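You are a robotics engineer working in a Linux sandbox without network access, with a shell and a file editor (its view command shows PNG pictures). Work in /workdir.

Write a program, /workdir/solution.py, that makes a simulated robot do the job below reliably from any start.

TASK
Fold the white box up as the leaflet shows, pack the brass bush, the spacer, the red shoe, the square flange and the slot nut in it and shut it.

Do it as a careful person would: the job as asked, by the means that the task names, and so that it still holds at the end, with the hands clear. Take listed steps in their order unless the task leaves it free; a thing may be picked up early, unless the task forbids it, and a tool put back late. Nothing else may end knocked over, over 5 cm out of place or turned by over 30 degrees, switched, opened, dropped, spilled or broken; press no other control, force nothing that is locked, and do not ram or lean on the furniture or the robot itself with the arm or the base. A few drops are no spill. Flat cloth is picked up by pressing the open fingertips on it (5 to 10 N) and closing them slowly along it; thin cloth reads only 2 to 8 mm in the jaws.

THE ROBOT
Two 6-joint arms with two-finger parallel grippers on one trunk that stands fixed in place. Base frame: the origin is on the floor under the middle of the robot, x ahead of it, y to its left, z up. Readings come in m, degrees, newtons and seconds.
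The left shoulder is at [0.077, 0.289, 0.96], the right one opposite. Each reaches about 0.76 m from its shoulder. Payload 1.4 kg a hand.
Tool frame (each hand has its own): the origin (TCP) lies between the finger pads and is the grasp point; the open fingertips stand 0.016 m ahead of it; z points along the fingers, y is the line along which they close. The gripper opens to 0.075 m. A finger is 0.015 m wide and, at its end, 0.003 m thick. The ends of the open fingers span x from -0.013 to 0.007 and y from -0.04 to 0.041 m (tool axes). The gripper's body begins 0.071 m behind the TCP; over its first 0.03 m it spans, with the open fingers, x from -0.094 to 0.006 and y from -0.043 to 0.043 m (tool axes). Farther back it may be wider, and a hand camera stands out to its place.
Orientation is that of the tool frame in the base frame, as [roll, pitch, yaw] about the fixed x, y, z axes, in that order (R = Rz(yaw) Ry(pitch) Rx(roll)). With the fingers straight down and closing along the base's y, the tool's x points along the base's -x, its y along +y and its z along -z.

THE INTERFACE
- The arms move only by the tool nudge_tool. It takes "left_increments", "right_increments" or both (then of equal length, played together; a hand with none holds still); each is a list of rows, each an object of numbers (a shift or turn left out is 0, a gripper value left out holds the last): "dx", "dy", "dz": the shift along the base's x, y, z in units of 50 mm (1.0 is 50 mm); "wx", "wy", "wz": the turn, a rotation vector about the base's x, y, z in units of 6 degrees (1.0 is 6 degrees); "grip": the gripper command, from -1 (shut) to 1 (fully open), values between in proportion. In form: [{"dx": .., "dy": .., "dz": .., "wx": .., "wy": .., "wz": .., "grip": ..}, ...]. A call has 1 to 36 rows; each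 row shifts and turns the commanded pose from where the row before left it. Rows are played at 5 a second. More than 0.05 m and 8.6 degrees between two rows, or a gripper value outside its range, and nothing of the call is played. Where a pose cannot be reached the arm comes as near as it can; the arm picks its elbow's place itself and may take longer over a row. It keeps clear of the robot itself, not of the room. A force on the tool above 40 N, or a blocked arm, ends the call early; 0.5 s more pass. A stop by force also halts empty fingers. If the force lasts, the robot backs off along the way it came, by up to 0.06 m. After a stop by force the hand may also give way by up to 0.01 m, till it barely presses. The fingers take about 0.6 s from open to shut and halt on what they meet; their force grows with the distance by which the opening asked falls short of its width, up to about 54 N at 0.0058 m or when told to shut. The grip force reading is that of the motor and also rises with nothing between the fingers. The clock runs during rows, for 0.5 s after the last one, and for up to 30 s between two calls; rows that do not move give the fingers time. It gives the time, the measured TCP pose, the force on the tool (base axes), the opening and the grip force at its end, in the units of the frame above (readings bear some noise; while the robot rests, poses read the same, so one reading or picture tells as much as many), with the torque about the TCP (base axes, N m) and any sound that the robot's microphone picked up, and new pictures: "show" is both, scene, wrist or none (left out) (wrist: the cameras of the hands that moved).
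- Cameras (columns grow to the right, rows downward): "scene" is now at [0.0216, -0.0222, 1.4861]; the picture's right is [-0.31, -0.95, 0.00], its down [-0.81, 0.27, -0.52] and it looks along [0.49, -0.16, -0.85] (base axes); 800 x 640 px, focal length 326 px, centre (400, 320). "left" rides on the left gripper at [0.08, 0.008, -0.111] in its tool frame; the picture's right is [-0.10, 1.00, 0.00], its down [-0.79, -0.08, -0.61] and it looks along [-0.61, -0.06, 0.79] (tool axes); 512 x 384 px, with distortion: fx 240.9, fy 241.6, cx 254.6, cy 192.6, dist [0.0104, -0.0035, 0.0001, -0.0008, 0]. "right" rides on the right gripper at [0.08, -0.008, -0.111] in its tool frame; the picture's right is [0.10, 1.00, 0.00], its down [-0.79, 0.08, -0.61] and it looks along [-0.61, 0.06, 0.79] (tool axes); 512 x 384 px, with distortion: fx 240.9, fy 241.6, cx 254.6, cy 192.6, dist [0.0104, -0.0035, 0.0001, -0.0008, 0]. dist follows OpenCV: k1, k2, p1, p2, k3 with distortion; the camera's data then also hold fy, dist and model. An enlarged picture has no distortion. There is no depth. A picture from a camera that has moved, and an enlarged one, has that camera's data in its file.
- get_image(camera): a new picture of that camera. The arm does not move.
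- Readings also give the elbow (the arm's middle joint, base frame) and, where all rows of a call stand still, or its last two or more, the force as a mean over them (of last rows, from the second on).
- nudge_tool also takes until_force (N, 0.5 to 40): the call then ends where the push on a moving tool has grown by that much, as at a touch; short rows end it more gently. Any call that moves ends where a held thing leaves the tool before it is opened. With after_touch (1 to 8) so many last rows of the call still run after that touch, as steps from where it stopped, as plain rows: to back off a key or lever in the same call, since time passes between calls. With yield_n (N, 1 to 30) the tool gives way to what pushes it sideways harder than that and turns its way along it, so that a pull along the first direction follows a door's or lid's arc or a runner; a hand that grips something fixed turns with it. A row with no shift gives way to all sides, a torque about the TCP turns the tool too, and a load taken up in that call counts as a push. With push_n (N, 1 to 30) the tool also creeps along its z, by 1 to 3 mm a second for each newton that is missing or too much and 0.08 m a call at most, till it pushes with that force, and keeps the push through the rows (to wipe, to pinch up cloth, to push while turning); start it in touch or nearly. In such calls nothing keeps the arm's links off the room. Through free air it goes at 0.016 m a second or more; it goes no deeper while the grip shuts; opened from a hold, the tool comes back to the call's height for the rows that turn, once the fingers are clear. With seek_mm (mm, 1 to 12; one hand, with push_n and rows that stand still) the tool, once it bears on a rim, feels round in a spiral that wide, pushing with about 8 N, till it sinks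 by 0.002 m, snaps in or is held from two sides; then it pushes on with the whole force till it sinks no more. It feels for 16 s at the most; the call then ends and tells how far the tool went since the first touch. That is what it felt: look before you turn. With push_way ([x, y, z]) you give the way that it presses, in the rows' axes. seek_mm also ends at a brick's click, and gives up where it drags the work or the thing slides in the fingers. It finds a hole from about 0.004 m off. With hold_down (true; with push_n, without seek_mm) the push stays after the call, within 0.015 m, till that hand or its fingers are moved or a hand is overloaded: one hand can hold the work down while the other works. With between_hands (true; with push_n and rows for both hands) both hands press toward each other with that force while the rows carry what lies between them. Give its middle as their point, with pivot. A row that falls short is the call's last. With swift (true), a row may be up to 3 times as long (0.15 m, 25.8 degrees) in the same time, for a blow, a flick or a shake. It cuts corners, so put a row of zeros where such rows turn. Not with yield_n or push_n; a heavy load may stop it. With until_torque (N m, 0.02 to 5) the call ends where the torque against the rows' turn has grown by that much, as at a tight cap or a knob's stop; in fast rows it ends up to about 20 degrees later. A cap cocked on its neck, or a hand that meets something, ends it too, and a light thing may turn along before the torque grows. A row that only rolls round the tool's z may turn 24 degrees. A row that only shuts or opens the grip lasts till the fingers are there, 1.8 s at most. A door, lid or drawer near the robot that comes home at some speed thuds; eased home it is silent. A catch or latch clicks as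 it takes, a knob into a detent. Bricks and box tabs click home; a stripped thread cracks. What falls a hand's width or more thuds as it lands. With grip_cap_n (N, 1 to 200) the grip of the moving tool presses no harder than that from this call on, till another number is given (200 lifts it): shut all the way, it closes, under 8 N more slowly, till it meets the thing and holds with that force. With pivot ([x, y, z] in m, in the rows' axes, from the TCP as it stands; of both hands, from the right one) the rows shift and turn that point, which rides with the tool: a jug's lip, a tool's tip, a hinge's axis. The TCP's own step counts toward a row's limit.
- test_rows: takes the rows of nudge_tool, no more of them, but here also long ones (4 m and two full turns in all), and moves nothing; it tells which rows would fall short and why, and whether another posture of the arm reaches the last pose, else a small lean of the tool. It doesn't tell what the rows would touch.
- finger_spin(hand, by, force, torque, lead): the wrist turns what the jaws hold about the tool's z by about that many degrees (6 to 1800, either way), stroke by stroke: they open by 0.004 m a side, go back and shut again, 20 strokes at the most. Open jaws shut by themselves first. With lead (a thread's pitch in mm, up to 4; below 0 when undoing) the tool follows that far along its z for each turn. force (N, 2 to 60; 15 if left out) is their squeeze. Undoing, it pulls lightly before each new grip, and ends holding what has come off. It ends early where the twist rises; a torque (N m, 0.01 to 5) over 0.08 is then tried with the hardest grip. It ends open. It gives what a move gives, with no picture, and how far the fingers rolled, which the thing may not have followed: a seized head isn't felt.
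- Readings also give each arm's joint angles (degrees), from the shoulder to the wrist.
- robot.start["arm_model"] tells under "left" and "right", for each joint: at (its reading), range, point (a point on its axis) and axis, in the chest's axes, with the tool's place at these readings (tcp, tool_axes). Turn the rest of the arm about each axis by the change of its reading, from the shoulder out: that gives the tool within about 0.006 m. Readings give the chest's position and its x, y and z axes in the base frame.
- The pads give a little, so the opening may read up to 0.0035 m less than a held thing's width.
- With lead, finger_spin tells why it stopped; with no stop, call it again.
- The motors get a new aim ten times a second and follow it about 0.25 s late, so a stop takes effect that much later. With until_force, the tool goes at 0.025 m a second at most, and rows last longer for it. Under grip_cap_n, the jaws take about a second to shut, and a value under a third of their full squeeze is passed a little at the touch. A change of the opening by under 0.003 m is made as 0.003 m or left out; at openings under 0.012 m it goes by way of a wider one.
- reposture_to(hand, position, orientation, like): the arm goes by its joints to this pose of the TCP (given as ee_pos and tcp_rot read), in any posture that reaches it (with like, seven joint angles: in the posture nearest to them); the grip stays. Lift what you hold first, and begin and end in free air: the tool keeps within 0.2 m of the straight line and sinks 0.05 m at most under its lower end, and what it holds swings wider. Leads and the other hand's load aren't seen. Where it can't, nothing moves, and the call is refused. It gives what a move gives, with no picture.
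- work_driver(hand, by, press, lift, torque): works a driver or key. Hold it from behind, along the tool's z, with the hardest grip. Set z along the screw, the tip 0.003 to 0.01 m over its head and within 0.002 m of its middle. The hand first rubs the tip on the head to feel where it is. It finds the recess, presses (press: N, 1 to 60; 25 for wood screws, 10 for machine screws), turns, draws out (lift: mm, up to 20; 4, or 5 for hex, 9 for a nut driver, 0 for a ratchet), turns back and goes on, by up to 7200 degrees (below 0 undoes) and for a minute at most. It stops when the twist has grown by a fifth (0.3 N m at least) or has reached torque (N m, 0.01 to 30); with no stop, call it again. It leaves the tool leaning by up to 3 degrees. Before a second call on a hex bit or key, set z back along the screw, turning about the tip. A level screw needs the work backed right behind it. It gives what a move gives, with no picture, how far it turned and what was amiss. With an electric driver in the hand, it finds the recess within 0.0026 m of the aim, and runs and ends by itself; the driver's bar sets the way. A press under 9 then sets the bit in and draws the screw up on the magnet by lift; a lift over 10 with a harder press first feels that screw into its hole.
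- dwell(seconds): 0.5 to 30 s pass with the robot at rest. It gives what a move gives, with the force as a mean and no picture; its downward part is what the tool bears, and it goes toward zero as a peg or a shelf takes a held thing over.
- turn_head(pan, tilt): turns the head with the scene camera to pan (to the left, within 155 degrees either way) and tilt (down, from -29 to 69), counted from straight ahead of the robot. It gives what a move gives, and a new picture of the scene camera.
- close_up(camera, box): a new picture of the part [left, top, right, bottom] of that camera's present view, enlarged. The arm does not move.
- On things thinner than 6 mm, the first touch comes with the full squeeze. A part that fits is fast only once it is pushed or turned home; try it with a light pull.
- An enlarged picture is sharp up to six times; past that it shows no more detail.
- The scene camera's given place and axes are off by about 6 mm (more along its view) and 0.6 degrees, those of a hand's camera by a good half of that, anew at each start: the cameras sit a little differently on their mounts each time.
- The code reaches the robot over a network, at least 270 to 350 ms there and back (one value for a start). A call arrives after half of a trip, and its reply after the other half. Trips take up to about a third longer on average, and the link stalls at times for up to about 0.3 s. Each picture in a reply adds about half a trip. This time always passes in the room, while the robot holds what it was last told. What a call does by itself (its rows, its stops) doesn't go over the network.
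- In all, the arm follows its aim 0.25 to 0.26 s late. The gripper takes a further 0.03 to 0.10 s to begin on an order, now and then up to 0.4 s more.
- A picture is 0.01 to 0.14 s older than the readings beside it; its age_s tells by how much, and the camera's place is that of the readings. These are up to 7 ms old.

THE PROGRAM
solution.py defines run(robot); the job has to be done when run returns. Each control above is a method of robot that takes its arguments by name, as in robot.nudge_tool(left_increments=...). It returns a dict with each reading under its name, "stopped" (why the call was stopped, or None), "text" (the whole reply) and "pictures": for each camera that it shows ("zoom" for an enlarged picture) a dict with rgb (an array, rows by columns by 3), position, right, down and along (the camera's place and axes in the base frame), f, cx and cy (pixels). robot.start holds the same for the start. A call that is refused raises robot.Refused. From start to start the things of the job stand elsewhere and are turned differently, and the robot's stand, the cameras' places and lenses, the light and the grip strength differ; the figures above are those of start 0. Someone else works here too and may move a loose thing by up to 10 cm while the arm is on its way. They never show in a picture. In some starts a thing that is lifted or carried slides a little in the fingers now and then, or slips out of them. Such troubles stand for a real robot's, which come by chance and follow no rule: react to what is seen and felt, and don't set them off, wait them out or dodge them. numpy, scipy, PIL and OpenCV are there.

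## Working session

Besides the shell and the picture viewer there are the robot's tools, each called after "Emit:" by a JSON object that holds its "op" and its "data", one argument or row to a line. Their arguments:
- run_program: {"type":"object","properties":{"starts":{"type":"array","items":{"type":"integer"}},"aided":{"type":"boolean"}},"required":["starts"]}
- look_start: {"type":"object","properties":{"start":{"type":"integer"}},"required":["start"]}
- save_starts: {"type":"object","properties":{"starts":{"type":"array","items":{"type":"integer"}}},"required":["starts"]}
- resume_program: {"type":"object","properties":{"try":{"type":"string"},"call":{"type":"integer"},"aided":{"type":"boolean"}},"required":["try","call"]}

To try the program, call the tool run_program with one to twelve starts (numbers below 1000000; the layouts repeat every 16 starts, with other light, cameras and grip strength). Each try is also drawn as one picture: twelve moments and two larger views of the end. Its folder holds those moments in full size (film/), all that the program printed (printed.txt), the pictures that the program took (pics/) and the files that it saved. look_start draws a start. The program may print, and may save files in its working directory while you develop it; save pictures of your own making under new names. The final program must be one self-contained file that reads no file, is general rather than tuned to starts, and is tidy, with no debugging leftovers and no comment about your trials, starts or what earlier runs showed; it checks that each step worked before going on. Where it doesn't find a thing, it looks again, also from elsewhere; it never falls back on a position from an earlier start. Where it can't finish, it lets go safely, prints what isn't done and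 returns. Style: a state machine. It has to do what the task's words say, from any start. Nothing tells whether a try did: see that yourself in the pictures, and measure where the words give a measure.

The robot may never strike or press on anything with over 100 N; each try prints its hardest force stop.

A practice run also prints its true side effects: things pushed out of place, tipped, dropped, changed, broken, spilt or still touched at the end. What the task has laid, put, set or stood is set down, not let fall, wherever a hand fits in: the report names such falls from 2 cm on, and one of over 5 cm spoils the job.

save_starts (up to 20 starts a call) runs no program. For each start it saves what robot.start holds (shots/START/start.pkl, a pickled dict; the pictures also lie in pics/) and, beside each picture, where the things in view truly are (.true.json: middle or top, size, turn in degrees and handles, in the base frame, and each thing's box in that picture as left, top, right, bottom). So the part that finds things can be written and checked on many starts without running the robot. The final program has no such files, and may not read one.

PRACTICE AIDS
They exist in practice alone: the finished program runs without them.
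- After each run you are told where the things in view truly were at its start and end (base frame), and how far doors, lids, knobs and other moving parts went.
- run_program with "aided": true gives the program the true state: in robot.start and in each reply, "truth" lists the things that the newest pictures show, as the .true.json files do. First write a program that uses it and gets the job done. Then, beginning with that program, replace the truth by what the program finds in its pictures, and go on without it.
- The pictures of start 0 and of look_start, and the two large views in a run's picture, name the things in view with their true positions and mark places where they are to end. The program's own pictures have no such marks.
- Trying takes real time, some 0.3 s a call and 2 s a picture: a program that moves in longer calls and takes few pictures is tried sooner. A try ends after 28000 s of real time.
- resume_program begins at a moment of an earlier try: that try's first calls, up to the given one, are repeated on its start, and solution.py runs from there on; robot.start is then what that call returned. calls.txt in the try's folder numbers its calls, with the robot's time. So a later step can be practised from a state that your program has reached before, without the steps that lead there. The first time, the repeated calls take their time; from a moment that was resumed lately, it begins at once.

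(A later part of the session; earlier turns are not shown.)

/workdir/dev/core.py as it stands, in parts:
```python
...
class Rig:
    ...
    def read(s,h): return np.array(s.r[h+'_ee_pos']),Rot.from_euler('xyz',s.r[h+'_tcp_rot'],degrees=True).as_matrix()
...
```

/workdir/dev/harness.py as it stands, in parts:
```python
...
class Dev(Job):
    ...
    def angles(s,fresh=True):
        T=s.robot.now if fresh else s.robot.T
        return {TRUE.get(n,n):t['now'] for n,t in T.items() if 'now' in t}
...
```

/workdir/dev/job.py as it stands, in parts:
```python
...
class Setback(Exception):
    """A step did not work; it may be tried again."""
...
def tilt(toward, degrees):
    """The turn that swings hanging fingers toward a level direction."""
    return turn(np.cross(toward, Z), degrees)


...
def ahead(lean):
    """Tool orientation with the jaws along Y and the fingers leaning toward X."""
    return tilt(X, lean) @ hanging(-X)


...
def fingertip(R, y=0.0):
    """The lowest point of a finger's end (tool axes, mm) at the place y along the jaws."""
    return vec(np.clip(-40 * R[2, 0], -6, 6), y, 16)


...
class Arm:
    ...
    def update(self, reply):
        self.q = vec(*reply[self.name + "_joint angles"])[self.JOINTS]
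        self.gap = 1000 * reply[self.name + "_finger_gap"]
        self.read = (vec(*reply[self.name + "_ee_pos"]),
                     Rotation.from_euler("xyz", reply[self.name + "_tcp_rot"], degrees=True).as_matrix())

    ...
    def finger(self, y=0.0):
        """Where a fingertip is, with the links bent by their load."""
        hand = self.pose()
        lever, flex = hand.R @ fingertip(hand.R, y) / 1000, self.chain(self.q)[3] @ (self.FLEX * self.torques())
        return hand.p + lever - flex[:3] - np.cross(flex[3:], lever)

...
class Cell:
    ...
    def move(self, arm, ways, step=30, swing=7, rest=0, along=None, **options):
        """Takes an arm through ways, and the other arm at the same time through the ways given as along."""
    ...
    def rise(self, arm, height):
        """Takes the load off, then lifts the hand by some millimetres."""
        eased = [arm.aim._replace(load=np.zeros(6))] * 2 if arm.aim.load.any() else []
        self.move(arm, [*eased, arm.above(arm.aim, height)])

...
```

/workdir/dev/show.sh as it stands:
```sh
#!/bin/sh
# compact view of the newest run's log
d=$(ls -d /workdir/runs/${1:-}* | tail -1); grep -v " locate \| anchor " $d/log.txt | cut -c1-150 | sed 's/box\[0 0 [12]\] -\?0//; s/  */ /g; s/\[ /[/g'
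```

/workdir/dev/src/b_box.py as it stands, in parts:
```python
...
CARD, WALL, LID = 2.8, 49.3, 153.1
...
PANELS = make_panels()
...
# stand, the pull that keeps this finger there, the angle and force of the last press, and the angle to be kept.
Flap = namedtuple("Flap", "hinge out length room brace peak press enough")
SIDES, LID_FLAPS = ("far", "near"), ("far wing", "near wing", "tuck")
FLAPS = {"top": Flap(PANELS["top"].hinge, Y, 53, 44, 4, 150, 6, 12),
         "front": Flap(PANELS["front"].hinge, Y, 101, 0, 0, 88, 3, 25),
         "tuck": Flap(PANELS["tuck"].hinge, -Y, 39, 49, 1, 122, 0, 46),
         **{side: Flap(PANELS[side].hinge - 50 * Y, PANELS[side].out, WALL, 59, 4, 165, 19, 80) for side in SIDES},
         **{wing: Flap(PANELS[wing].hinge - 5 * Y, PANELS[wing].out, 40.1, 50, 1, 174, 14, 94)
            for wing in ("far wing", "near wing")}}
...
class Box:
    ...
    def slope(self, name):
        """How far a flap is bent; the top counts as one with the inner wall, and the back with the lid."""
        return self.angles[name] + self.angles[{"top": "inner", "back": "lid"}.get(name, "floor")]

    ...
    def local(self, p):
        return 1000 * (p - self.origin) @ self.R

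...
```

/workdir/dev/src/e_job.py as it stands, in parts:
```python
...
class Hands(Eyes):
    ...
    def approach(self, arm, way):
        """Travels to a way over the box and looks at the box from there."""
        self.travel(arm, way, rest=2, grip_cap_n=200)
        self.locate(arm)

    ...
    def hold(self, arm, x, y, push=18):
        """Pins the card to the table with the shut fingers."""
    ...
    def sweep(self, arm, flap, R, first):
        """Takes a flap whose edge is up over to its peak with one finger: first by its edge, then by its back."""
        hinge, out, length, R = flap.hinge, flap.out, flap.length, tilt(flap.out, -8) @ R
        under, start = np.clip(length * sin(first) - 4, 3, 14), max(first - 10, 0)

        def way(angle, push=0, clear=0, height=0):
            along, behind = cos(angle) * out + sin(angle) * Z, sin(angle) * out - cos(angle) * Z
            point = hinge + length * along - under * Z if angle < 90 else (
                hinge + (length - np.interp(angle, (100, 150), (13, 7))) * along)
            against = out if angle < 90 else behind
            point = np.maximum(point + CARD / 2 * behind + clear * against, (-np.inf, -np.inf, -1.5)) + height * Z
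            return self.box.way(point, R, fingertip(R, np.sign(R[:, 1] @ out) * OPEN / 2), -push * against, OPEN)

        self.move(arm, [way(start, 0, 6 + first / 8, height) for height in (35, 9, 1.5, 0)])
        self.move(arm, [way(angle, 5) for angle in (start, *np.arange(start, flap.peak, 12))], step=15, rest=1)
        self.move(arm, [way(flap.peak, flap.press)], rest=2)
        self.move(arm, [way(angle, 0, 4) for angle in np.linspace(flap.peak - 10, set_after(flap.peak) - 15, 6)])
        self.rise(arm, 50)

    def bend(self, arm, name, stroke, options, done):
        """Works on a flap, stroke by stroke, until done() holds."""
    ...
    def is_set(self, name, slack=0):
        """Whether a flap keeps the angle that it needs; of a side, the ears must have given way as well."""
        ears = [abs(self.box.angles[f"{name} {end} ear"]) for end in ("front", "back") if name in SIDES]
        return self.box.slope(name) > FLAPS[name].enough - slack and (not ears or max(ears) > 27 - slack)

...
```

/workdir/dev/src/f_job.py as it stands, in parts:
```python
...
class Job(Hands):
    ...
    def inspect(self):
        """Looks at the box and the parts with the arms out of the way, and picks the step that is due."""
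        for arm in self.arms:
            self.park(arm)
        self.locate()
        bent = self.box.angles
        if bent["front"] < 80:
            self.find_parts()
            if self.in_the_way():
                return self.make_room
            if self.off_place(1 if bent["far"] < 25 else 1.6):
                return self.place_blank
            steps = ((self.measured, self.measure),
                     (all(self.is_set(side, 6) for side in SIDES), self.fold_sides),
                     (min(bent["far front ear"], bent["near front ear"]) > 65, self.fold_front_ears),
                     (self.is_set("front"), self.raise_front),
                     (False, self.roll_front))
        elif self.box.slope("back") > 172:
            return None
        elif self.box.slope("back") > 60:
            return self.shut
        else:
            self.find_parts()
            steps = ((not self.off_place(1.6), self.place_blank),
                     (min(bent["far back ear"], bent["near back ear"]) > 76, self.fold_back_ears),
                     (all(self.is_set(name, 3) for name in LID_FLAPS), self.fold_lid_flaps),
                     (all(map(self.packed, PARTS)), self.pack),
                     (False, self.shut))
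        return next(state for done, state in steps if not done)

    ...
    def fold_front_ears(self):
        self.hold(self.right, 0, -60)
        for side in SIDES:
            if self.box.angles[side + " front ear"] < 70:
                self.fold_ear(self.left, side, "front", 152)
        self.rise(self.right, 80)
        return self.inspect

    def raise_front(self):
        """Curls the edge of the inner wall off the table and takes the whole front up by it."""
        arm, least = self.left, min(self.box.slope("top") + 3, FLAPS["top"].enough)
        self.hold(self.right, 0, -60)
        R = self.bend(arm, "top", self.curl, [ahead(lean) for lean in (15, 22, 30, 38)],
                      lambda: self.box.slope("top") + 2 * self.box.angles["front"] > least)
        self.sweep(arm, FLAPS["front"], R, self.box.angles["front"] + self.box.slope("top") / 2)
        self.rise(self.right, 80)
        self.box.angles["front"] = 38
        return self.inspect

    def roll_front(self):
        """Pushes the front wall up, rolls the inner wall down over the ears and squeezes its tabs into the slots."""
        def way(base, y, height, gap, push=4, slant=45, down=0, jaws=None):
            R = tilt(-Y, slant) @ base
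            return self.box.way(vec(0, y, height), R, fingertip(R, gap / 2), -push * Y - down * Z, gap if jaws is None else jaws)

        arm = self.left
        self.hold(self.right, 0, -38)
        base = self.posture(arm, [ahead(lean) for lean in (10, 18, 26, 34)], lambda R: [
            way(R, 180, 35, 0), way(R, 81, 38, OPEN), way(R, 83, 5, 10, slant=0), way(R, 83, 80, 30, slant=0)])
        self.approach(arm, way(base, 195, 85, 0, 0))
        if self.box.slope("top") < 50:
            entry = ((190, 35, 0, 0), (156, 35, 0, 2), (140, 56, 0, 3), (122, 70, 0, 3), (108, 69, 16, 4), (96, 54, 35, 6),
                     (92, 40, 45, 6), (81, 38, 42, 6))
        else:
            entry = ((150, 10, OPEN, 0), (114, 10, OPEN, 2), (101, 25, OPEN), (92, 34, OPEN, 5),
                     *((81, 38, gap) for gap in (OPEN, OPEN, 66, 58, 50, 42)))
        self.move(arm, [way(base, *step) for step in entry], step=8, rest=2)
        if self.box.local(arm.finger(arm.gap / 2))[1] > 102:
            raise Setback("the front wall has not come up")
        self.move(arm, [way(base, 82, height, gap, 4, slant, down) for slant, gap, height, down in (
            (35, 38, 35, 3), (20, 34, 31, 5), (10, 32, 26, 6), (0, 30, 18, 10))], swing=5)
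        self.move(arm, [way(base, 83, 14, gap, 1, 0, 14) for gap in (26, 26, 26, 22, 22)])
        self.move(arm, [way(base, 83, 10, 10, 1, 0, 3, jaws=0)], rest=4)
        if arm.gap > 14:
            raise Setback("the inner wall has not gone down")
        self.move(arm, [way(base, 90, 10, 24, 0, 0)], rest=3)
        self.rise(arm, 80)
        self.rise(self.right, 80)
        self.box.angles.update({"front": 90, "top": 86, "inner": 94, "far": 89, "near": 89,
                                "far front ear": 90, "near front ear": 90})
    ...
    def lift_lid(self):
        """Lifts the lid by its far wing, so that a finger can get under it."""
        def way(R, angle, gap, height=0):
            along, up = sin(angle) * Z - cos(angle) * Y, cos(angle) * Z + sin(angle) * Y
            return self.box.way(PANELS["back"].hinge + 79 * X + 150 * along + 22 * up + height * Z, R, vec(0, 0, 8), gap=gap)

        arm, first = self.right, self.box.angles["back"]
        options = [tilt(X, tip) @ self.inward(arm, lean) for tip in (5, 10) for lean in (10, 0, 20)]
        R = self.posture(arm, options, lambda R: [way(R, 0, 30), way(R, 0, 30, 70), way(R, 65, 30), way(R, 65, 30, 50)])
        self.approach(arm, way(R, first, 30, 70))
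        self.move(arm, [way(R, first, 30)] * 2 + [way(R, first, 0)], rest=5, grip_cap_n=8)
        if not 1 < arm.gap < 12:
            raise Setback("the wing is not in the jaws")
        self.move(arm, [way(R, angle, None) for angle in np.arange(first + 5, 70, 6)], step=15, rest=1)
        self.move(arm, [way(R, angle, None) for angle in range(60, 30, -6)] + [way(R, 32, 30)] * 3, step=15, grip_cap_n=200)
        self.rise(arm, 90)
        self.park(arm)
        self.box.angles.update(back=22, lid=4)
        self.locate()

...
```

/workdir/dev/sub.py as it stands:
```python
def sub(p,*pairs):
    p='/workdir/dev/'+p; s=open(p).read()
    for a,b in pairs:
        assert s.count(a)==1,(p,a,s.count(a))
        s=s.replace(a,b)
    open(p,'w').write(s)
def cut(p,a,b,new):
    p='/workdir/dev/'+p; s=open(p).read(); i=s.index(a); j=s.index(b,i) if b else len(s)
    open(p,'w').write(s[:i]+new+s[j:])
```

```bash
cd /workdir; dev/show.sh | grep -v "touch:"
```

```text
== raise_front 232 566.9
235 hold:831 r [1 -59 3] g0.0 F [0 -2 -17] ft19 
239 curl:892 l [4 190 -1] [3 116 3] g74.2 F [-1 3 -17] ft20 
240 curl:900 l [2 179 -1] [1 117 2] g62.4/6 F [-1 -1 -17] ft20 
241 curl:912 l [-2 123 5] [-1 173 31] g56.3/6 F [0 -4 -20] ft20 inner=22 top=15 
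242 curl:918 l [4 117 63] [3 190 80] g74.6 F [0 0 -1] ft6 inner=4 top=1 
245 sweep:934 l [0 190 30] [1 116 41] g74.6 F [-1 1 3] ft4 
246 sweep:934 l [2 188 1] [3 114 12] g74.6 F [0 0 -2] ft2 
247 sweep:934 l [2 188 0] [3 114 11] g74.6 F [0 -1 -3] ft2 
248 sweep:935 l [1 180 1] [0 106 13] g74.9 F [1 -6 -3] ft7 
249 sweep:935 l [1 178 16] [1 103 27] g74.9 F [-1 -4 3] ft5 inner=10 top=5 front=4 
250 sweep:935 l [1 170 35] [0 96 46] g74.9 F [-1 -4 3] ft6 inner=15 top=10 front=11 far=90 
251 sweep:935 l [1 160 53] [1 86 64] g74.9 F [-1 -3 4] ft7 inner=18 top=13 front=20 far=89 
252 sweep:935 l [1 140 74] [1 66 87] g74.6 F [0 -3 -1] ft5 inner=16 top=12 front=38 fF=82 far=86 near=86 
253 sweep:935 l [4 116 89] [3 43 105] g74.6 F [0 -2 -1] ft6 inner=14 top=10 front=56 fF=84 nF=84 far=85 near=85 
254 sweep:935 l [2 95 99] [1 22 114] g74.6 F [0 -2 -1] ft6 front=69 fF=86 
255 sweep:935 l [4 67 106] [3 -5 123] g74.6 F [0 -1 -2] ft6 fF=80 nF=81 front=31 top=1 
256 sweep:935 l [4 67 106] [3 -5 123] g74.6 F [0 -1 -2] ft5 
257 sweep:936 l [2 70 105] [2 -3 120] g74.6 F [1 0 -2] ft6 
258 sweep:936 l [2 70 105] [2 -3 120] g74.6 F [1 0 -2] ft5 
259 sweep:937 l [2 125 92] [3 51 103] g74.6 F [0 -1 -2] ft1 inner=6 
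260 sweep:937 l [1 154 72] [2 80 82] g74.6 F [0 0 1] ft4 
261 sweep:937 l [2 174 44] [2 101 54] g74.6 F [-1 0 2] ft3 
== inspect 263 622.7
== roll_front 267 633.7
270 hold:831 r [-1 -34 3] g0.0 F [0 -3 -16] ft18 
273 roll_front:1233 l [0 194 71] g0.0 F [0 -1 0] ft3 
274 roll_front:1233 l [0 192 58] g0.0 F [0 -1 -1] ft2 
275 roll_front:1233 l [0 191 43] g0.0 F [0 -1 -1] ft1 
276 roll_front:1233 l [-3 181 38] g0.0 F [1 -1 -1] ft2 
277 roll_front:1233 l [-3 167 37] g0.0 F [1 0 0] ft3 
278 roll_front:1233 l [-1 152 39] g0.0 F [0 0 -1] ft5 front=32 
279 roll_front:1233 l [0 143 48] g0.0 F [-1 2 2] ft1 front=38 
280 roll_front:1233 l [-1 134 56] g0.0 F [-1 4 4] ft2 inner=7 top=3 front=44 far=84 fF=81 
281 roll_front:1233 l [-1 124 65] g0.0 F [0 1 2] ft2 front=54 near=83 nF=82 fF=82 far=83 
282 roll_front:1233 l [-2 117 65] [-2 106 77] g16.0/0 F [0 1 2] ft2 inner=9 top=5 front=67 nF=85 fF=85 near=82 
283 roll_front:1233 l [-1 102 73] [-1 91 84] g16.0/0 F [0 0 2] ft4 front=77 nF=87 fF=87 
284 roll_front:1233 l [-1 92 66] [-2 68 92] g34.9/0 F [0 -2 -1] ft4 inner=10 top=6 front=90 nF=90 fF=90 
285 roll_front:1233 l [-1 82 59] [-2 52 93] g44.8/0 F [1 -3 -2] ft5 inner=18 top=14 front=91 nF=91 fF=91 
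286 roll_front:1233 l [-1 72 56] [-3 45 88] g41.9/0 F [2 -6 -5] ft8 inner=19 top=19 front=92 nF=108 fF=110 
287 roll_front:1233 l [-2 69 56] [-3 42 88] g41.9/0 F [3 -10 -8] ft13 inner=16 top=20 front=95 nF=138 fF=138 far=82 
288 roll_front:1233 l [-2 69 56] [-3 42 88] g41.9/0 F [2 -10 -8] ft13 nF=138 fF=139 
289 roll_front:1236 l [0 65 57] [-1 37 81] g37.4/0 F [3 -9 -16] ft20 inner=12 top=32 front=96 nF=148 fF=148 
290 roll_front:1236 l [22 62 57] [21 33 74] g33.3/0 F [-1 -7 -15] ft18 inner=11 top=44 
291 roll_front:1236 l [25 60 53] [25 29 65] g33.3/0 F [-1 -6 -17] ft23 inner=7 top=74 
292 roll_front:1236 l [23 62 49] [23 32 54] g30.4/0 F [0 -7 -25] ft28 inner=2 top=78 
293 roll_front:1236 l [23 63 47] [23 33 49] g30.7/1 F [1 -6 -31] ft32 inner=1 top=79 nF=148 
295 roll_front:1238 l [25 61 48] [25 36 50] g25.6/0 F [1 0 -3] ft15 inner=8 top=73 front=95 fF=142 nF=142 STOP:row 2 (left hand): the force on the
SETBACK a move was stopped (stopped in row 2 (left hand): the force on the tool passed its limit at 43 N (the readings are from after the stop); the c
end {'inner': 8.1, 'top': 73.3, 'front': 95.2, 'far front ear': 142.4, 'back': 0.0, 'near': 82.1, 'far': 82.0, 'near front ear': 142.3, 'near back ear
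```

```bash
cd /workdir/dev; cat > /tmp/ed.py <<'EOF'
exec(open('/workdir/dev/sub.py').read())
import os; os.chdir('/workdir/dev')
sub('src/f_job.py',('''            entry = ((190, 35, 0, 0), (156, 35, 0, 2), (140, 56, 0, 3), (122, 70, 0, 3), (108, 69, 16, 4), (96, 54, 35, 6),
                     (92, 40, 45, 6), (81, 38, 42, 6))
''','''            entry = [(y + 0.7 * gap, z - 0.7 * gap, gap, push) for y, z, gap, push in (
                (190, 35, 0, 0), (156, 35, 0, 1), (140, 56, 0, 2), (128, 66, 14, 2), (116, 72, 28, 2), (104, 77, 42, 2),
                (90, 80, 54, 2), (72, 78, 62, 4), (58, 72, 62, 4), (50, 64, 62, 4), (50, 64, 55, 4), (51, 66, 48, 4))]
'''),('''OPEN, 5),
                     *((81, 38, gap) for gap in (OPEN, OPEN, 66, 58, 50, 42)))
        self.move(arm, [way(base, *step) for step in entry], step=8, rest=2)''','''OPEN, 5),
                     *((81, 38, gap) for gap in (OPEN, OPEN, 66, 58, 50)))
        self.move(arm, [way(base, *step) for step in (*entry, (81, 38, 42))], step=8, rest=2)'''))
EOF
python3 /tmp/ed.py; cd /workdir; cat > solution.py <<'EOF'
import sys; sys.path.insert(0,'/workdir/dev'); import harness
def run(robot): harness.run(robot,resume=('104_start1',267),state='roll_front',most=2,setbacks=0,fine={'sweep':2,'roll_front':2})
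EOF
python3 -c "import solution"
```

```text
(no output)
```

Emit:
{"op": "resume_program", "data": {
  "try": "104_start1",
  "call": 267,
  "aided": true
}}

```text
start 1: the program ran to its end; ended at 680 s after 29 calls; force stops 1, the hardest at 40 N; side effects: sample box is still touched; sample box roll is still touched; sample box inner is still touched; picture: runs/105_start1/film.png
truly, at the start (base frame, m): white box middle [0.419, -0.306, 0.741], turned 168.0 degrees; brass bush middle [0.586, -0.112, 0.75], turned -172.0 degrees; white box inside top [0.419, -0.308, 0.743], turned 168.0 degrees; spacer middle [0.608, 0.077, 0.748], turned -112.0 degrees; red shoe middle [0.462, 0.112, 0.749], turned -104.0 degrees; square flange middle [0.448, -0.062, 0.748], turned -89.0 degrees; slot nut middle [0.492, 0.02, 0.75], turned 65.0 degrees; white box right side middle [0.31, -0.283, 0.741], turned to 0.0 degrees (shut 90.0, open 0.0); white box right back ear middle [0.288, -0.386, 0.741], turned to 0.0 degrees (shut 90.0, open 0.0); white box back wall middle [0.397, -0.41, 0.741], turned to -0.0 degrees (shut 90.0, open 0.0); white box right front ear middle [0.333, -0.178, 0.741], turned to -0.0 degrees (shut 90.0, open 0.0); white box front wall middle [0.441, -0.202, 0.741], turned to -0.0 degrees (shut 90.0, open 0.0); black collet nut middle [0.339, 0.429, 0.752], turned 0.0 degrees; black collet nut middle [0.339, 0.344, 0.752], turned 0.0 degrees; white box wall top middle [0.447, -0.175, 0.741], turned to -0.0 degrees (shut 90.0, open 0.0); white box left side middle [0.528, -0.329, 0.741], turned to 0.0 degrees (shut 90.0, open 0.0)
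truly, at the end (base frame, m): white box middle [0.414, -0.152, 0.741], turned 177.0 degrees; brass bush middle [0.308, 0.102, 0.75], turned 144.0 degrees; white box inside top [0.414, -0.153, 0.743], turned 177.0 degrees; spacer middle [0.405, 0.103, 0.748], turned -115.0 degrees; red shoe middle [0.462, 0.112, 0.749], turned -104.0 degrees; square flange middle [0.525, 0.101, 0.748], turned -21.0 degrees; slot nut middle [0.361, 0.103, 0.75], turned 179.0 degrees; white box wall top middle [0.418, -0.075, 0.792], turned to 62.9 degrees (shut 90.0, open 0.0); white box inner wall middle [0.417, -0.102, 0.793], turned to 26.6 degrees (shut 90.0, open 0.0); white box front wall middle [0.419, -0.071, 0.766], turned to 92.0 degrees (shut 90.0, open 0.0); white box back wall middle [0.408, -0.258, 0.741], turned to 0.1 degrees (shut 90.0, open 0.0); white box left front ear middle [0.481, -0.091, 0.768], turned to 118.1 degrees (shut 90.0, open 0.0); white box right front ear middle [0.355, -0.083, 0.768], turned to 115.9 degrees (shut 90.0, open 0.0); white box right side middle [0.325, -0.146, 0.766], turned to 84.8 degrees (shut 90.0, open 0.0); white box left side middle [0.503, -0.157, 0.766], turned to 84.7 degrees (shut 90.0, open 0.0); white box right back ear middle [0.302, -0.245, 0.764], turned to -39.0 degrees (shut 90.0, open 0.0)
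truly, parts that move: white box right side turns from 90 (shut) to 0 (open) degrees: 0 at the start, 0 to 88.1 on the way, 84.8 at the end; white box right back ear turns from 90 (shut) to 0 (open) degrees: 0 at the start, -39 to 0 on the way, -39 at the end; white box back wall turns from 90 (shut) to 0 (open) degrees: -0 at the start, -0 to 0.2 on the way, 0.1 at the end; white box right front ear turns from 90 (shut) to 0 (open) degrees: -0 at the start, -0 to 115.9 on the way, 115.9 at the end; white box front wall turns from 90 (shut) to 0 (open) degrees: -0 at the start, -0.2 to 92.8 on the way, 92 at the end; white box wall top turns from 90 (shut) to 0 (open) degrees: -0 at the start, -0 to 62.9 on the way, 62.9 at the end; white box left side turns from 90 (shut) to 0 (open) degrees: 0 at the start, 0 to 91.5 on the way, 84.7 at the end; white box lid flap turns from 90 (shut) to 0 (open) degrees: 0.3 at the start, 0.3 to 0.3 on the way, 0.3 at the end
SETBACK roll_front a move was stopped (stopped in row 1 (left hand): the force on the tool passed its limit a
```

```bash
cd /workdir; dev/show.sh | grep -v "touch:"
```

```text
== roll_front 267 634.5
270 hold:831 r [-1 -35 3] g0.0 F [0 -3 -17] ft19 
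273 roll_front:1234 l [-1 192 71] g0.0 F [0 1 1] ft3 
274 roll_front:1234 l [0 191 57] g0.0 F [0 1 0] ft2 
275 roll_front:1234 l [-1 191 44] g0.0 F [1 -1 -1] ft3 
276 roll_front:1234 l [-4 182 36] g0.0 F [1 0 0] ft2 
277 roll_front:1234 l [-3 168 37] g0.0 F [1 -1 0] ft3 
278 roll_front:1234 l [-1 154 37] g0.0 F [1 -1 -1] ft3 
279 roll_front:1234 l [-1 145 46] g0.0 F [0 2 2] ft1 front=36 
280 roll_front:1234 l [-1 136 55] g0.0 F [-1 4 4] ft4 inner=7 top=3 front=43 far=84 
281 roll_front:1234 l [-1 136 54] [-1 126 64] g13.8/0 F [-1 2 3] ft3 front=52 near=83 nF=82 fF=82 far=83 
282 roll_front:1234 l [-1 133 48] [-1 104 78] g41.9/0 F [1 -3 -2] ft4 inner=10 top=6 front=69 nF=85 fF=86 near=82 
283 roll_front:1234 l [0 125 46] [-1 87 85] g53.8/0 F [1 -3 -2] ft4 front=79 fF=88 nF=88 
284 roll_front:1234 l [1 106 43] [0 64 89] g61.8/0 F [0 -2 -1] ft5 inner=12 top=8 front=91 fF=91 nF=91 
285 roll_front:1234 l [0 93 37] [-1 51 82] g61.4/0 F [1 -4 -2] ft6 top=18 inner=20 front=92 fF=102 nF=102 
286 roll_front:1234 l [0 84 29] [-1 43 75] g61.4/0 F [1 -3 -2] ft7 top=32 fF=106 nF=105 
287 roll_front:1234 l [0 77 39] [-1 45 74] g47.4/0 F [0 -2 -2] ft3 inner=19 fF=105 nF=104 
288 roll_front:1234 l [0 76 41] [0 47 72] g42.6/0 F [0 -2 0] ft5 top=33 fF=107 nF=106 far=82 
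289 roll_front:1234 l [0 76 41] [0 47 72] g42.6/0 F [0 -2 0] ft5 
290 roll_front:1237 l [1 76 42] [0 45 66] g38.7/1 F [1 -5 -7] ft10 top=44 front=92 fF=110 nF=110 
291 roll_front:1237 l [1 75 41] [1 45 57] g34.2/3 F [2 -7 -11] ft13 top=59 fF=115 nF=115 
292 roll_front:1237 l [1 75 45] [1 44 55] g32.0/5 F [4 -10 -22] ft27 top=62 inner=22 fF=118 nF=116 near=83 
293 roll_front:1237 l [-2 76 45] [-2 46 49] g29.4/2 F [5 -9 -31] ft32 top=60 inner=28 near=84 far=84 
295 roll_front:1237 l [0 74 47] [0 45 49] g29.1/0 F [0 0 -2] ft14 top=63 inner=27 near=85 far=85 STOP:row 1 (left hand): the force on the tool p
SETBACK a move was stopped (stopped in row 1 (left hand): the force on the tool passed its limit at 40 N (the readings are from after the stop); the c
end {'top': 62.7, 'inner': 26.6, 'front': 92.1, 'back': 0.1, 'far front ear': 118.0, 'near front ear': 115.9, 'near': 84.7, 'far': 84.7, 'near back ea
```

```bash
cd /workdir/dev; cat > /tmp/ed.py <<'EOF'
exec(open('/workdir/dev/sub.py').read())
import os; os.chdir('/workdir/dev')
cut('src/f_job.py','''            entry = [(y + 0.7''','''        self.move(arm, [way(base, 83, 14, gap''','''            entry = [(y + 0.7 * gap, z - 0.7 * gap, gap, push) for y, z, gap, push in (
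                (190, 35, 0, 0), (156, 35, 0, 1), (140, 56, 0, 2), (128, 66, 14, 2), (116, 71, 28, 2), (104, 75, 42, 2),
                (90, 77, 54, 2), (72, 75, 62, 3), (58, 70, 62, 3), (42, 64, 62, 3))] + [(84, 22, 53, 3, 39, 3), (83, 22, 45, 3, 31, 5)]
        else:
            entry = [(150, 10, OPEN, 0), (114, 10, OPEN, 2), (101, 25, OPEN), (92, 34, OPEN, 5),
                     *((81, 36, gap) for gap in (OPEN, OPEN, 66, 58, 50, 43)), (82, 31, 39, 4, 33, 2)]
        self.move(arm, [way(base, *step) for step in entry], step=8, swing=5, rest=1)
        if self.box.local(arm.finger(arm.gap / 2))[1] > 102:
            raise Setback("the front wall has not come up")
        self.move(arm, [way(base, 83, height, gap, 3, slant, down) for slant, gap, height, down in (
            (20, 37, 22, 6), (10, 33, 21, 7), (0, 30, 17, 10))], swing=5)
''')
EOF
python3 /tmp/ed.py; cd /workdir; cat > solution.py <<'EOF'
import sys; sys.path.insert(0,'/workdir/dev'); import harness
def run(robot): harness.run(robot,resume=('104_start1',267),state='roll_front',most=2,setbacks=0,fine={'sweep':2,'roll_front':2})
EOF
python3 -c "import solution"
```

```text
(no output)
```

Emit:
{"op": "resume_program", "data": {
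  "try": "104_start1",
  "call": 267,
  "aided": true
}}

```text
start 1: the program ran to its end; ended at 707 s after 42 calls; force stops 0; side effects: none; picture: runs/106_start1/film.png
truly, at the start (base frame, m): white box middle [0.419, -0.306, 0.741], turned 168.0 degrees; brass bush middle [0.586, -0.112, 0.75], turned -172.0 degrees; white box inside top [0.419, -0.308, 0.743], turned 168.0 degrees; spacer middle [0.608, 0.077, 0.748], turned -112.0 degrees; red shoe middle [0.462, 0.112, 0.749], turned -104.0 degrees; square flange middle [0.448, -0.062, 0.748], turned -89.0 degrees; slot nut middle [0.492, 0.02, 0.75], turned 65.0 degrees; white box right side middle [0.31, -0.283, 0.741], turned to 0.0 degrees (shut 90.0, open 0.0); white box right back ear middle [0.288, -0.386, 0.741], turned to 0.0 degrees (shut 90.0, open 0.0); white box back wall middle [0.397, -0.41, 0.741], turned to -0.0 degrees (shut 90.0, open 0.0); white box right front ear middle [0.333, -0.178, 0.741], turned to -0.0 degrees (shut 90.0, open 0.0); white box front wall middle [0.441, -0.202, 0.741], turned to -0.0 degrees (shut 90.0, open 0.0); black collet nut middle [0.339, 0.429, 0.752], turned 0.0 degrees; black collet nut middle [0.339, 0.344, 0.752], turned 0.0 degrees; white box wall top middle [0.447, -0.175, 0.741], turned to -0.0 degrees (shut 90.0, open 0.0); white box left side middle [0.528, -0.329, 0.741], turned to 0.0 degrees (shut 90.0, open 0.0)
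truly, at the end (base frame, m): white box middle [0.414, -0.152, 0.741], turned 177.0 degrees; brass bush middle [0.308, 0.102, 0.75], turned 144.0 degrees; white box inside top [0.414, -0.153, 0.743], turned 177.0 degrees; spacer middle [0.405, 0.103, 0.748], turned -115.0 degrees; red shoe middle [0.462, 0.112, 0.749], turned -104.0 degrees; square flange middle [0.525, 0.101, 0.748], turned -21.0 degrees; slot nut middle [0.361, 0.103, 0.75], turned 179.0 degrees; black collet nut middle [0.339, 0.429, 0.752], turned 0.0 degrees; white box lid flap middle [0.397, -0.455, 0.742], turned to 0.3 degrees (shut 90.0, open 0.0); white box right lid wing middle [0.301, -0.356, 0.742], turned to 0.3 degrees (shut 90.0, open 0.0); yellow marker ring middle [0.339, 0.649, 0.747], turned 0.0 degrees; black collet nut middle [0.339, 0.344, 0.752], turned 0.0 degrees; white box lid middle [0.402, -0.359, 0.742], turned to -0.3 degrees (shut 90.0, open 0.0); white box right back ear middle [0.304, -0.245, 0.765], turned to -38.9 degrees (shut 90.0, open 0.0); red marker ring middle [0.339, 0.739, 0.747], turned 0.0 degrees; black collet nut middle [0.339, 0.259, 0.752], turned 0.0 degrees
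truly, parts that move: white box right side turns from 90 (shut) to 0 (open) degrees: 0 at the start, 0 to 88.2 on the way, 87.7 at the end; white box right back ear turns from 90 (shut) to 0 (open) degrees: 0 at the start, -39 to 0 on the way, -38.9 at the end; white box back wall turns from 90 (shut) to 0 (open) degrees: -0 at the start, -0 to 0.3 on the way, 0.2 at the end; white box right front ear turns from 90 (shut) to 0 (open) degrees: -0 at the start, -0 to 107.9 on the way, 85.6 at the end; white box front wall turns from 90 (shut) to 0 (open) degrees: -0 at the start, -0 to 92.5 on the way, 52.3 at the end; white box wall top turns from 90 (shut) to 0 (open) degrees: -0 at the start, -0 to 65.5 on the way, 35.5 at the end; white box left side turns from 90 (shut) to 0 (open) degrees: 0 at the start, 0 to 88.3 on the way, 88.3 at the end; white box lid flap turns from 90 (shut) to 0 (open) degrees: 0.3 at the start, 0.3 to 0.3 on the way, 0.3 at the end
```

```bash
cd /workdir; dev/show.sh | grep -v "touch:" | tail -n +12
```

```text
282 roll_front:1234 l [0 131 48] [-1 102 78] g41.9/0 F [1 -2 -1] ft4 inner=10 top=6 front=69 fF=86 nF=86 near=82 
283 roll_front:1234 l [-1 124 41] [-1 87 80] g53.8/0 F [1 -2 -1] ft5 front=79 nF=88 fF=88 
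284 roll_front:1234 l [-1 109 37] [-2 66 82] g61.8/0 F [0 -2 -1] ft4 top=9 inner=12 front=91 nF=91 fF=91 
285 roll_front:1234 l [0 96 32] [0 53 77] g61.8/0 F [1 -3 -2] ft7 top=19 inner=20 front=92 fF=106 nF=105 
286 roll_front:1234 l [1 87 28] [0 44 73] g61.8/0 F [1 -5 -3] ft7 top=34 fF=108 nF=108 
287 roll_front:1234 l [2 76 32] [1 38 69] g53.1/1 F [1 -5 -6] ft7 top=44 fF=107 nF=107 far=82 
288 roll_front:1234 l [2 76 31] [2 40 58] g45.1/0 F [1 -5 -9] ft9 top=59 inner=21 
289 roll_front:1234 l [2 76 31] [2 39 56] g44.8/0 F [2 -7 -13] ft15 top=57 inner=27 
290 roll_front:1237 l [2 75 36] [2 42 52] g37.4/3 F [3 -9 -18] ft23 top=51 inner=42 fF=106 near=84 far=84 
291 roll_front:1237 l [2 75 40] [2 43 50] g33.9/4 F [4 -9 -25] ft28 top=43 inner=57 fF=105 nF=105 
292 roll_front:1237 l [0 77 39] [0 47 43] g31.0/7 F [4 -7 -30] ft31 top=37 inner=70 front=91 fF=102 nF=102 near=85 far=85 
293 roll_front:1237 l [-1 80 39] [-2 50 40] g30.1/2 F [4 -6 -30] ft28 top=35 inner=78 fF=100 nF=100 near=86 far=86 
294 roll_front:1239 l [-1 52 5] [-2 78 5] g25.9/1 F [-1 0 -7] ft2 inner=94 front=88 top=66 nF=90 fF=90 near=88 far=88 
295 roll_front:1239 l [-2 79 2] [-2 56 3] g22.4/1 F [-1 1 -2] ft2 inner=100 top=64 
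296 roll_front:1239 l [-3 78 2] [-3 56 3] g22.4/0 F [-1 1 -2] ft2 
297 roll_front:1240 l [-3 79 1] [-3 71 2] g8.3/56 F [0 0 2] ft4 front=90 inner=114 top=65 
298 roll_front:1240 l [-3 71 1] [-3 80 1] g8.3/56 F [0 1 5] ft10 
299 roll_front:1240 l [-3 71 1] [-3 80 1] g8.3/56 F [0 1 5] ft10 
300 roll_front:1240 l [-3 71 1] [-3 80 1] g8.3/56 F [0 1 5] ft10 
301 roll_front:1243 l [-1 83 7] [-1 59 8] g24.6/1 F [0 2 3] ft5 front=89 inner=108 top=57 
302 roll_front:1243 l [-1 83 7] [-1 59 8] g24.6/1 F [0 2 3] ft7 
== inspect 304 694.4
== fold_back_ears 308 705.5
end {'tuck': 0.3, 'near wing': 0.3, 'lid': -0.3, 'near back ear': -38.9}
```

```bash
cd /workdir/dev; cp src/f_job.py f_job_106.bak; cat > /tmp/ed.py <<'EOF'
exec(open('/workdir/dev/sub.py').read())
import os; os.chdir('/workdir/dev')
old=open('f_job_103.bak').read()
rf=old[old.index('    def raise_front(self'):old.index('    def roll_front(self')]
cut('src/f_job.py','    def raise_front(self','    def roll_front(self','''    def crease_inner(self):
        """Curls the edge of the inner wall off the table, and by it folds the inner wall over onto the front wall."""
        arm, least = self.left, min(self.box.slope("top") + 3, 10)
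        self.hold(self.right, 0, -60)
        R = self.bend(arm, "top", self.curl, [ahead(lean) for lean in (15, 22, 30, 38)], lambda: self.box.slope("top") > least)
        self.sweep(arm, FLAPS["top"], R, self.box.slope("top") + self.box.angles["front"])
        self.rise(self.right, 80)
        self.box.angles.update(top=68, inner=5)
        return self.inspect

'''+rf)
cut('src/f_job.py','''        self.approach(arm, way(base, 195, 85''','''        if self.box.local(arm.finger(arm.gap / 2))[1] > 102''','''        self.approach(arm, way(base, 150, 75, OPEN, 0))
        self.move(arm, [way(base, y, height, OPEN, push) for y, height, push in (
            (145, 12, 0), (142, 1, 0), (128, 1, 0), (114, 3, 3), (107, 14, 4), (101, 25, 4), (92, 32, 4), (81, 35, 4))],
            step=15, rest=2)
''')
sub('src/f_job.py',('arm.finger(arm.gap / 2))[1] > 102','arm.finger(OPEN / 2))[1] > 102'),
('''        self.move(arm, [way(base, 83, height, gap, 3, slant, down) for slant, gap, height, down in (
            (20, 37, 22, 6), (10, 33, 21, 7), (0, 30, 17, 10))], swing=5)
''','''        self.move(arm, [way(base, 82, 35, gap, 3) for gap in (66, 58, 50, 43)])
        self.move(arm, [way(base, 83, height, gap, 3, slant, down) for slant, gap, height, down in (
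            (33, 39, 31, 1), (20, 36, 26, 3), (10, 33, 22, 6), (0, 30, 17, 10))], swing=5)
'''),('way(R, 180, 35, 0), way(R, 81, 38, OPEN)','way(R, 130, 3, OPEN), way(R, 81, 38, OPEN)'),
('self.hold(self.right, 0, -38)','self.hold(self.right, 0, -60)'),
('''                     (self.is_set("front"), self.raise_front),
''','''                     (self.is_set("top"), self.crease_inner),
                     (bent["front"] > 12, self.raise_front),
'''))
sub('src/b_box.py',('''150, 6, 12),
         "front": Flap(PANELS["front"].hinge, Y, 101, 0, 0, 88, 3, 25),
''','''152, 6, 56, 27),
'''),('"hinge out length room brace peak press enough")','"hinge out length room brace peak press enough heave", defaults=(0,))'))
sub('src/e_job.py',('''        """Takes a flap whose edge is up over to its peak with one finger: first by its edge, then by its back."""
        hinge, out, length, R = flap.hinge, flap.out, flap.length, tilt(flap.out, -8) @ R
''','''        """Takes a flap whose edge is up over to its peak with one finger: first by its edge, then by its back.

        The front wall is heaved up on the way, which puts the greater load on the lower of the top strip's creases.
        """
        out, length = flap.out, flap.length
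'''),('''            along, behind = cos(angle) * out + sin(angle) * Z, sin(angle) * out - cos(angle) * Z
''','''            heave = flap.heave * np.interp(angle, (5, 52, 95, 120, 145), (0, 0.78, 1, 0.6, 0.1))
            hinge, hand = flap.hinge + WALL * ((cos(heave) - 1) * out + sin(heave) * Z), tilt(out, heave / 2 - 8) @ R
            along, behind = cos(angle) * out + sin(angle) * Z, sin(angle) * out - cos(angle) * Z
'''),('return self.box.way(point, R, fingertip(R, np.sign(R[:, 1] @ out) * OPEN / 2), -push * against, OPEN)','return self.box.way(point, hand, fingertip(hand, np.sign(R[:, 1] @ out) * OPEN / 2), -push * against, OPEN)'))
EOF
python3 /tmp/ed.py; cd /workdir; cat > solution.py <<'EOF'
import sys; sys.path.insert(0,'/workdir/dev'); import harness
def run(robot): harness.run(robot,resume=('102_start1',232),state='crease_inner',most=6,setbacks=0,fine={'sweep':2,'roll_front':4})
EOF
python3 -c "import solution"
```

```text
(no output)
```

Emit:
{"op": "resume_program", "data": {
  "try": "102_start1",
  "call": 232,
  "aided": true
}}

```text
start 1: the program ran to its end; ended at 658 s after 42 calls; force stops 0; side effects: sample box is still touched; picture: runs/107_start1/film.png
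truly, at the start (base frame, m): white box middle [0.419, -0.306, 0.741], turned 168.0 degrees; brass bush middle [0.586, -0.112, 0.75], turned -172.0 degrees; white box inside top [0.419, -0.308, 0.743], turned 168.0 degrees; spacer middle [0.608, 0.077, 0.748], turned -112.0 degrees; red shoe middle [0.462, 0.112, 0.749], turned -104.0 degrees; square flange middle [0.448, -0.062, 0.748], turned -89.0 degrees; slot nut middle [0.492, 0.02, 0.75], turned 65.0 degrees; white box right side middle [0.31, -0.283, 0.741], turned to 0.0 degrees (shut 90.0, open 0.0); white box right back ear middle [0.288, -0.386, 0.741], turned to 0.0 degrees (shut 90.0, open 0.0); white box back wall middle [0.397, -0.41, 0.741], turned to -0.0 degrees (shut 90.0, open 0.0); white box right front ear middle [0.333, -0.178, 0.741], turned to -0.0 degrees (shut 90.0, open 0.0); white box front wall middle [0.441, -0.202, 0.741], turned to -0.0 degrees (shut 90.0, open 0.0); black collet nut middle [0.339, 0.429, 0.752], turned 0.0 degrees; black collet nut middle [0.339, 0.344, 0.752], turned 0.0 degrees; white box wall top middle [0.447, -0.175, 0.741], turned to -0.0 degrees (shut 90.0, open 0.0); white box left side middle [0.528, -0.329, 0.741], turned to 0.0 degrees (shut 90.0, open 0.0)
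truly, at the end (base frame, m): white box middle [0.414, -0.151, 0.741], turned 177.0 degrees; brass bush middle [0.308, 0.102, 0.75], turned 144.0 degrees; white box inside top [0.414, -0.152, 0.743], turned 177.0 degrees; spacer middle [0.405, 0.103, 0.748], turned -115.0 degrees; red shoe middle [0.462, 0.112, 0.749], turned -104.0 degrees; square flange middle [0.525, 0.101, 0.748], turned -21.0 degrees; slot nut middle [0.361, 0.103, 0.75], turned 179.0 degrees; white box inner wall middle [0.421, -0.019, 0.779], turned to 10.1 degrees (shut 90.0, open 0.0); white box wall top middle [0.421, -0.02, 0.751], turned to 71.6 degrees (shut 90.0, open 0.0); white box front wall middle [0.42, -0.045, 0.745], turned to 7.6 degrees (shut 90.0, open 0.0); white box back wall middle [0.408, -0.257, 0.741], turned to 0.1 degrees (shut 90.0, open 0.0); white box right front ear middle [0.359, -0.065, 0.768], turned to 81.0 degrees (shut 90.0, open 0.0); white box left front ear middle [0.477, -0.071, 0.767], turned to 79.6 degrees (shut 90.0, open 0.0); white box right side middle [0.326, -0.146, 0.766], turned to 86.7 degrees (shut 90.0, open 0.0); white box left side middle [0.501, -0.156, 0.766], turned to 87.6 degrees (shut 90.0, open 0.0); white box right back ear middle [0.303, -0.244, 0.765], turned to -39.0 degrees (shut 90.0, open 0.0)
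truly, parts that move: white box right side turns from 90 (shut) to 0 (open) degrees: 0 at the start, 0 to 88.1 on the way, 86.7 at the end; white box right back ear turns from 90 (shut) to 0 (open) degrees: 0 at the start, -39 to 0 on the way, -39 at the end; white box back wall turns from 90 (shut) to 0 (open) degrees: -0 at the start, -0 to 0.2 on the way, 0.1 at the end; white box right front ear turns from 90 (shut) to 0 (open) degrees: -0 at the start, -0 to 96 on the way, 81 at the end; white box front wall turns from 90 (shut) to 0 (open) degrees: -0 at the start, -0.2 to 28.8 on the way, 7.6 at the end; white box wall top turns from 90 (shut) to 0 (open) degrees: -0 at the start, -0 to 129.1 on the way, 71.6 at the end; white box left side turns from 90 (shut) to 0 (open) degrees: 0 at the start, 0 to 91.5 on the way, 87.6 at the end; white box lid flap turns from 90 (shut) to 0 (open) degrees: 0.3 at the start, 0.3 to 0.3 on the way, 0.3 at the end
SETBACK raise_front the inner wall is not in the jaws
```

```bash
cd /workdir; dev/show.sh | grep -v "touch:"
```

```text
== crease_inner 232 566.9
235 hold:830 r [2 -58 3] g0.0 F [0 -2 -17] ft21 
239 curl:891 l [3 191 -1] [2 116 3] g74.6 F [-1 3 -17] ft20 
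240 curl:899 l [2 178 -1] [1 117 2] g61.4/6 F [-1 -1 -18] ft19 
241 curl:911 l [-2 124 4] [-2 173 31] g55.7/7 F [0 -4 -19] ft22 inner=21 top=15 
242 curl:917 l [3 117 63] [3 190 80] g74.9 F [0 0 -1] ft6 inner=5 top=1 
245 sweep:938 l [0 191 30] [1 117 40] g74.9 F [-1 1 4] ft4 
246 sweep:938 l [2 189 2] [3 115 12] g74.9 F [0 -1 -2] ft2 
247 sweep:938 l [1 190 0] [2 116 10] g74.9 F [0 0 -2] ft3 
248 sweep:939 l [2 180 1] [1 106 12] g74.9 F [1 -6 -3] ft8 inner=5 
249 sweep:939 l [1 175 25] [1 101 31] g74.9 F [0 -4 1] ft3 inner=12 top=7 front=7 
250 sweep:939 l [0 85 52] [1 160 53] g74.9 F [0 -4 -1] ft10 inner=19 top=14 front=19 far=89 
251 sweep:939 l [0 69 64] [1 144 69] g74.9 F [1 -5 -2] ft11 inner=22 top=18 front=29 far=88 
252 sweep:939 l [2 45 61] [2 119 66] g74.9 F [1 -5 -4] ft10 inner=26 top=44 front=28 near=87 
253 sweep:939 l [3 102 51] [2 27 53] g74.9 F [-1 -3 0] ft3 inner=23 front=18 top=86 
254 sweep:939 l [4 88 31] [3 14 41] g74.9 F [-1 -2 -2] ft4 inner=22 fF=91 front=11 nF=91 top=122 
255 sweep:939 l [4 88 31] [3 14 41] g74.9 F [-1 -2 -2] ft5 
256 sweep:940 l [3 86 27] [3 12 38] g74.9 F [-1 -3 -4] ft5 inner=20 fF=96 nF=96 top=129 
257 sweep:940 l [3 86 27] [3 12 38] g74.9 F [-1 -3 -4] ft5 
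258 sweep:941 l [4 97 36] [4 23 44] g74.9 F [-1 1 2] ft0 inner=16 front=9 fF=82 nF=82 top=116 
259 sweep:941 l [3 43 59] [3 117 60] g74.9 F [0 0 -1] ft7 inner=10 front=13 fF=80 top=79 nF=81 
260 sweep:941 l [0 63 64] [0 138 70] g74.9 F [0 0 1] ft6 top=72 
261 sweep:941 l [2 77 59] [2 152 63] g74.9 F [-1 0 2] ft5 
== inspect 263 623.9
== raise_front 267 635.1
270 hold:830 r [0 -29 3] g0.0 F [0 -3 -17] ft19 
273 raise_front:1235 l [2 136 30] g0.0 F [0 0 -1] ft2 front=8 
SETBACK the inner wall is not in the jaws
end {'inner': 10.1, 'top': 71.6, 'front': 7.6, 'back': 0.1, 'near front ear': 81.0, 'far front ear': 79.6, 'near': 86.7, 'far': 87.6, 'near back ear':
```

```bash
cd /workdir/dev; cat > /tmp/ed.py <<'EOF'
exec(open('/workdir/dev/sub.py').read())
import os; os.chdir('/workdir/dev')
sub('src/f_job.py',('''(145, 12, 0), (142, 1, 0), (128, 1, 0), (114, 3, 3), (107, 14, 4), (101, 25, 4), (92, 32, 4), (81, 35, 4))],''',
'''(146, 12, 0), (143, 1, 0), (127, 1, 1), (118, 5, 4), (110, 16, 4), (102, 26, 4), (92, 32, 4), (81, 35, 4))],'''),
('''        if not 1 < arm.gap < 12:
            raise Setback("the inner wall is not in the jaws")
''',''),('''        if not 1 < arm.gap < 12:
            raise Setback("the wing is not in the jaws")
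''',''),('(bent["front"] > 12, self.raise_front)','(bent["front"] > 7, self.raise_front)'),
('self.box.angles.update(top=68, inner=5)','self.box.angles.update(front=12, top=68, inner=8)'))
sub('src/b_box.py',('152, 6, 56, 27)','154, 6, 56, 34)'))
sub('src/e_job.py',('(5, 52, 95, 120, 145), (0, 0.78, 1, 0.6, 0.1))','(5, 50, 100, 125, 150), (0, 0.5, 1, 0.75, 0.45))'),
('''        self.move(arm, [way(angle, 5) for angle in (start, *np.arange(start, flap.peak, 12))], step=15, rest=1)''',
'''        self.move(arm, [way(angle, 6 if 35 < angle < 75 else 5) for angle in (start, *np.arange(start, flap.peak, 10))],
                  step=15, rest=1)'''))
EOF
python3 /tmp/ed.py; cd /workdir; cat > solution.py <<'EOF'
import sys; sys.path.insert(0,'/workdir/dev'); import harness
def run(robot): harness.run(robot,resume=('102_start1',232),state='crease_inner',most=5,setbacks=0,fine={'sweep':1,'roll_front':4})
EOF
python3 -c "import solution"
```

```text
(no output)
```

Emit:
{"op": "resume_program", "data": {
  "try": "102_start1",
  "call": 232,
  "aided": true
}}

```text
start 1: the program ran to its end; ended at 772 s after 106 calls; force stops 0; side effects: none; picture: runs/108_start1/film.png
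truly, at the start (base frame, m): white box middle [0.419, -0.306, 0.741], turned 168.0 degrees; brass bush middle [0.586, -0.112, 0.75], turned -172.0 degrees; white box inside top [0.419, -0.308, 0.743], turned 168.0 degrees; spacer middle [0.608, 0.077, 0.748], turned -112.0 degrees; red shoe middle [0.462, 0.112, 0.749], turned -104.0 degrees; square flange middle [0.448, -0.062, 0.748], turned -89.0 degrees; slot nut middle [0.492, 0.02, 0.75], turned 65.0 degrees; white box right side middle [0.31, -0.283, 0.741], turned to 0.0 degrees (shut 90.0, open 0.0); white box right back ear middle [0.288, -0.386, 0.741], turned to 0.0 degrees (shut 90.0, open 0.0); white box back wall middle [0.397, -0.41, 0.741], turned to -0.0 degrees (shut 90.0, open 0.0); white box right front ear middle [0.333, -0.178, 0.741], turned to -0.0 degrees (shut 90.0, open 0.0); white box front wall middle [0.441, -0.202, 0.741], turned to -0.0 degrees (shut 90.0, open 0.0); black collet nut middle [0.339, 0.429, 0.752], turned 0.0 degrees; black collet nut middle [0.339, 0.344, 0.752], turned 0.0 degrees; white box wall top middle [0.447, -0.175, 0.741], turned to -0.0 degrees (shut 90.0, open 0.0); white box left side middle [0.528, -0.329, 0.741], turned to 0.0 degrees (shut 90.0, open 0.0)
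truly, at the end (base frame, m): white box middle [0.414, -0.148, 0.741], turned 177.0 degrees; brass bush middle [0.308, 0.102, 0.75], turned 144.0 degrees; white box inside top [0.414, -0.149, 0.743], turned 177.0 degrees; spacer middle [0.405, 0.103, 0.748], turned -115.0 degrees; red shoe middle [0.462, 0.112, 0.749], turned -104.0 degrees; square flange middle [0.525, 0.101, 0.748], turned -21.0 degrees; slot nut middle [0.361, 0.103, 0.75], turned 179.0 degrees; white box right back ear middle [0.351, -0.224, 0.766], turned to 87.4 degrees (shut 90.0, open 0.0); white box right side middle [0.328, -0.143, 0.766], turned to 90.1 degrees (shut 90.0, open 0.0); white box wall top middle [0.419, -0.069, 0.792], turned to 69.9 degrees (shut 90.0, open 0.0); white box front wall middle [0.419, -0.066, 0.766], turned to 89.7 degrees (shut 90.0, open 0.0); white box inner wall middle [0.419, -0.073, 0.769], turned to 108.0 degrees (shut 90.0, open 0.0); white box back wall middle [0.408, -0.254, 0.741], turned to 0.0 degrees (shut 90.0, open 0.0); white box right front ear middle [0.362, -0.066, 0.766], turned to 89.6 degrees (shut 90.0, open 0.0); white box left back ear middle [0.468, -0.231, 0.766], turned to 86.6 degrees (shut 90.0, open 0.0); white box left side middle [0.5, -0.153, 0.766], turned to 90.0 degrees (shut 90.0, open 0.0)
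truly, parts that move: white box right side turns from 90 (shut) to 0 (open) degrees: 0 at the start, 0 to 91.6 on the way, 90.1 at the end; white box right back ear turns from 90 (shut) to 0 (open) degrees: 0 at the start, -39 to 160 on the way, 87.4 at the end; white box back wall turns from 90 (shut) to 0 (open) degrees: -0 at the start, -0 to 0.2 on the way, 0 at the end; white box right front ear turns from 90 (shut) to 0 (open) degrees: -0 at the start, -0 to 97.8 on the way, 89.6 at the end; white box front wall turns from 90 (shut) to 0 (open) degrees: -0 at the start, -0.2 to 90.6 on the way, 89.7 at the end; white box wall top turns from 90 (shut) to 0 (open) degrees: -0 at the start, -0 to 124 on the way, 69.9 at the end; white box left side turns from 90 (shut) to 0 (open) degrees: 0 at the start, 0 to 91.5 on the way, 90 at the end; white box lid flap turns from 90 (shut) to 0 (open) degrees: 0.3 at the start, 0.3 to 0.3 on the way, 0.3 at the end
```

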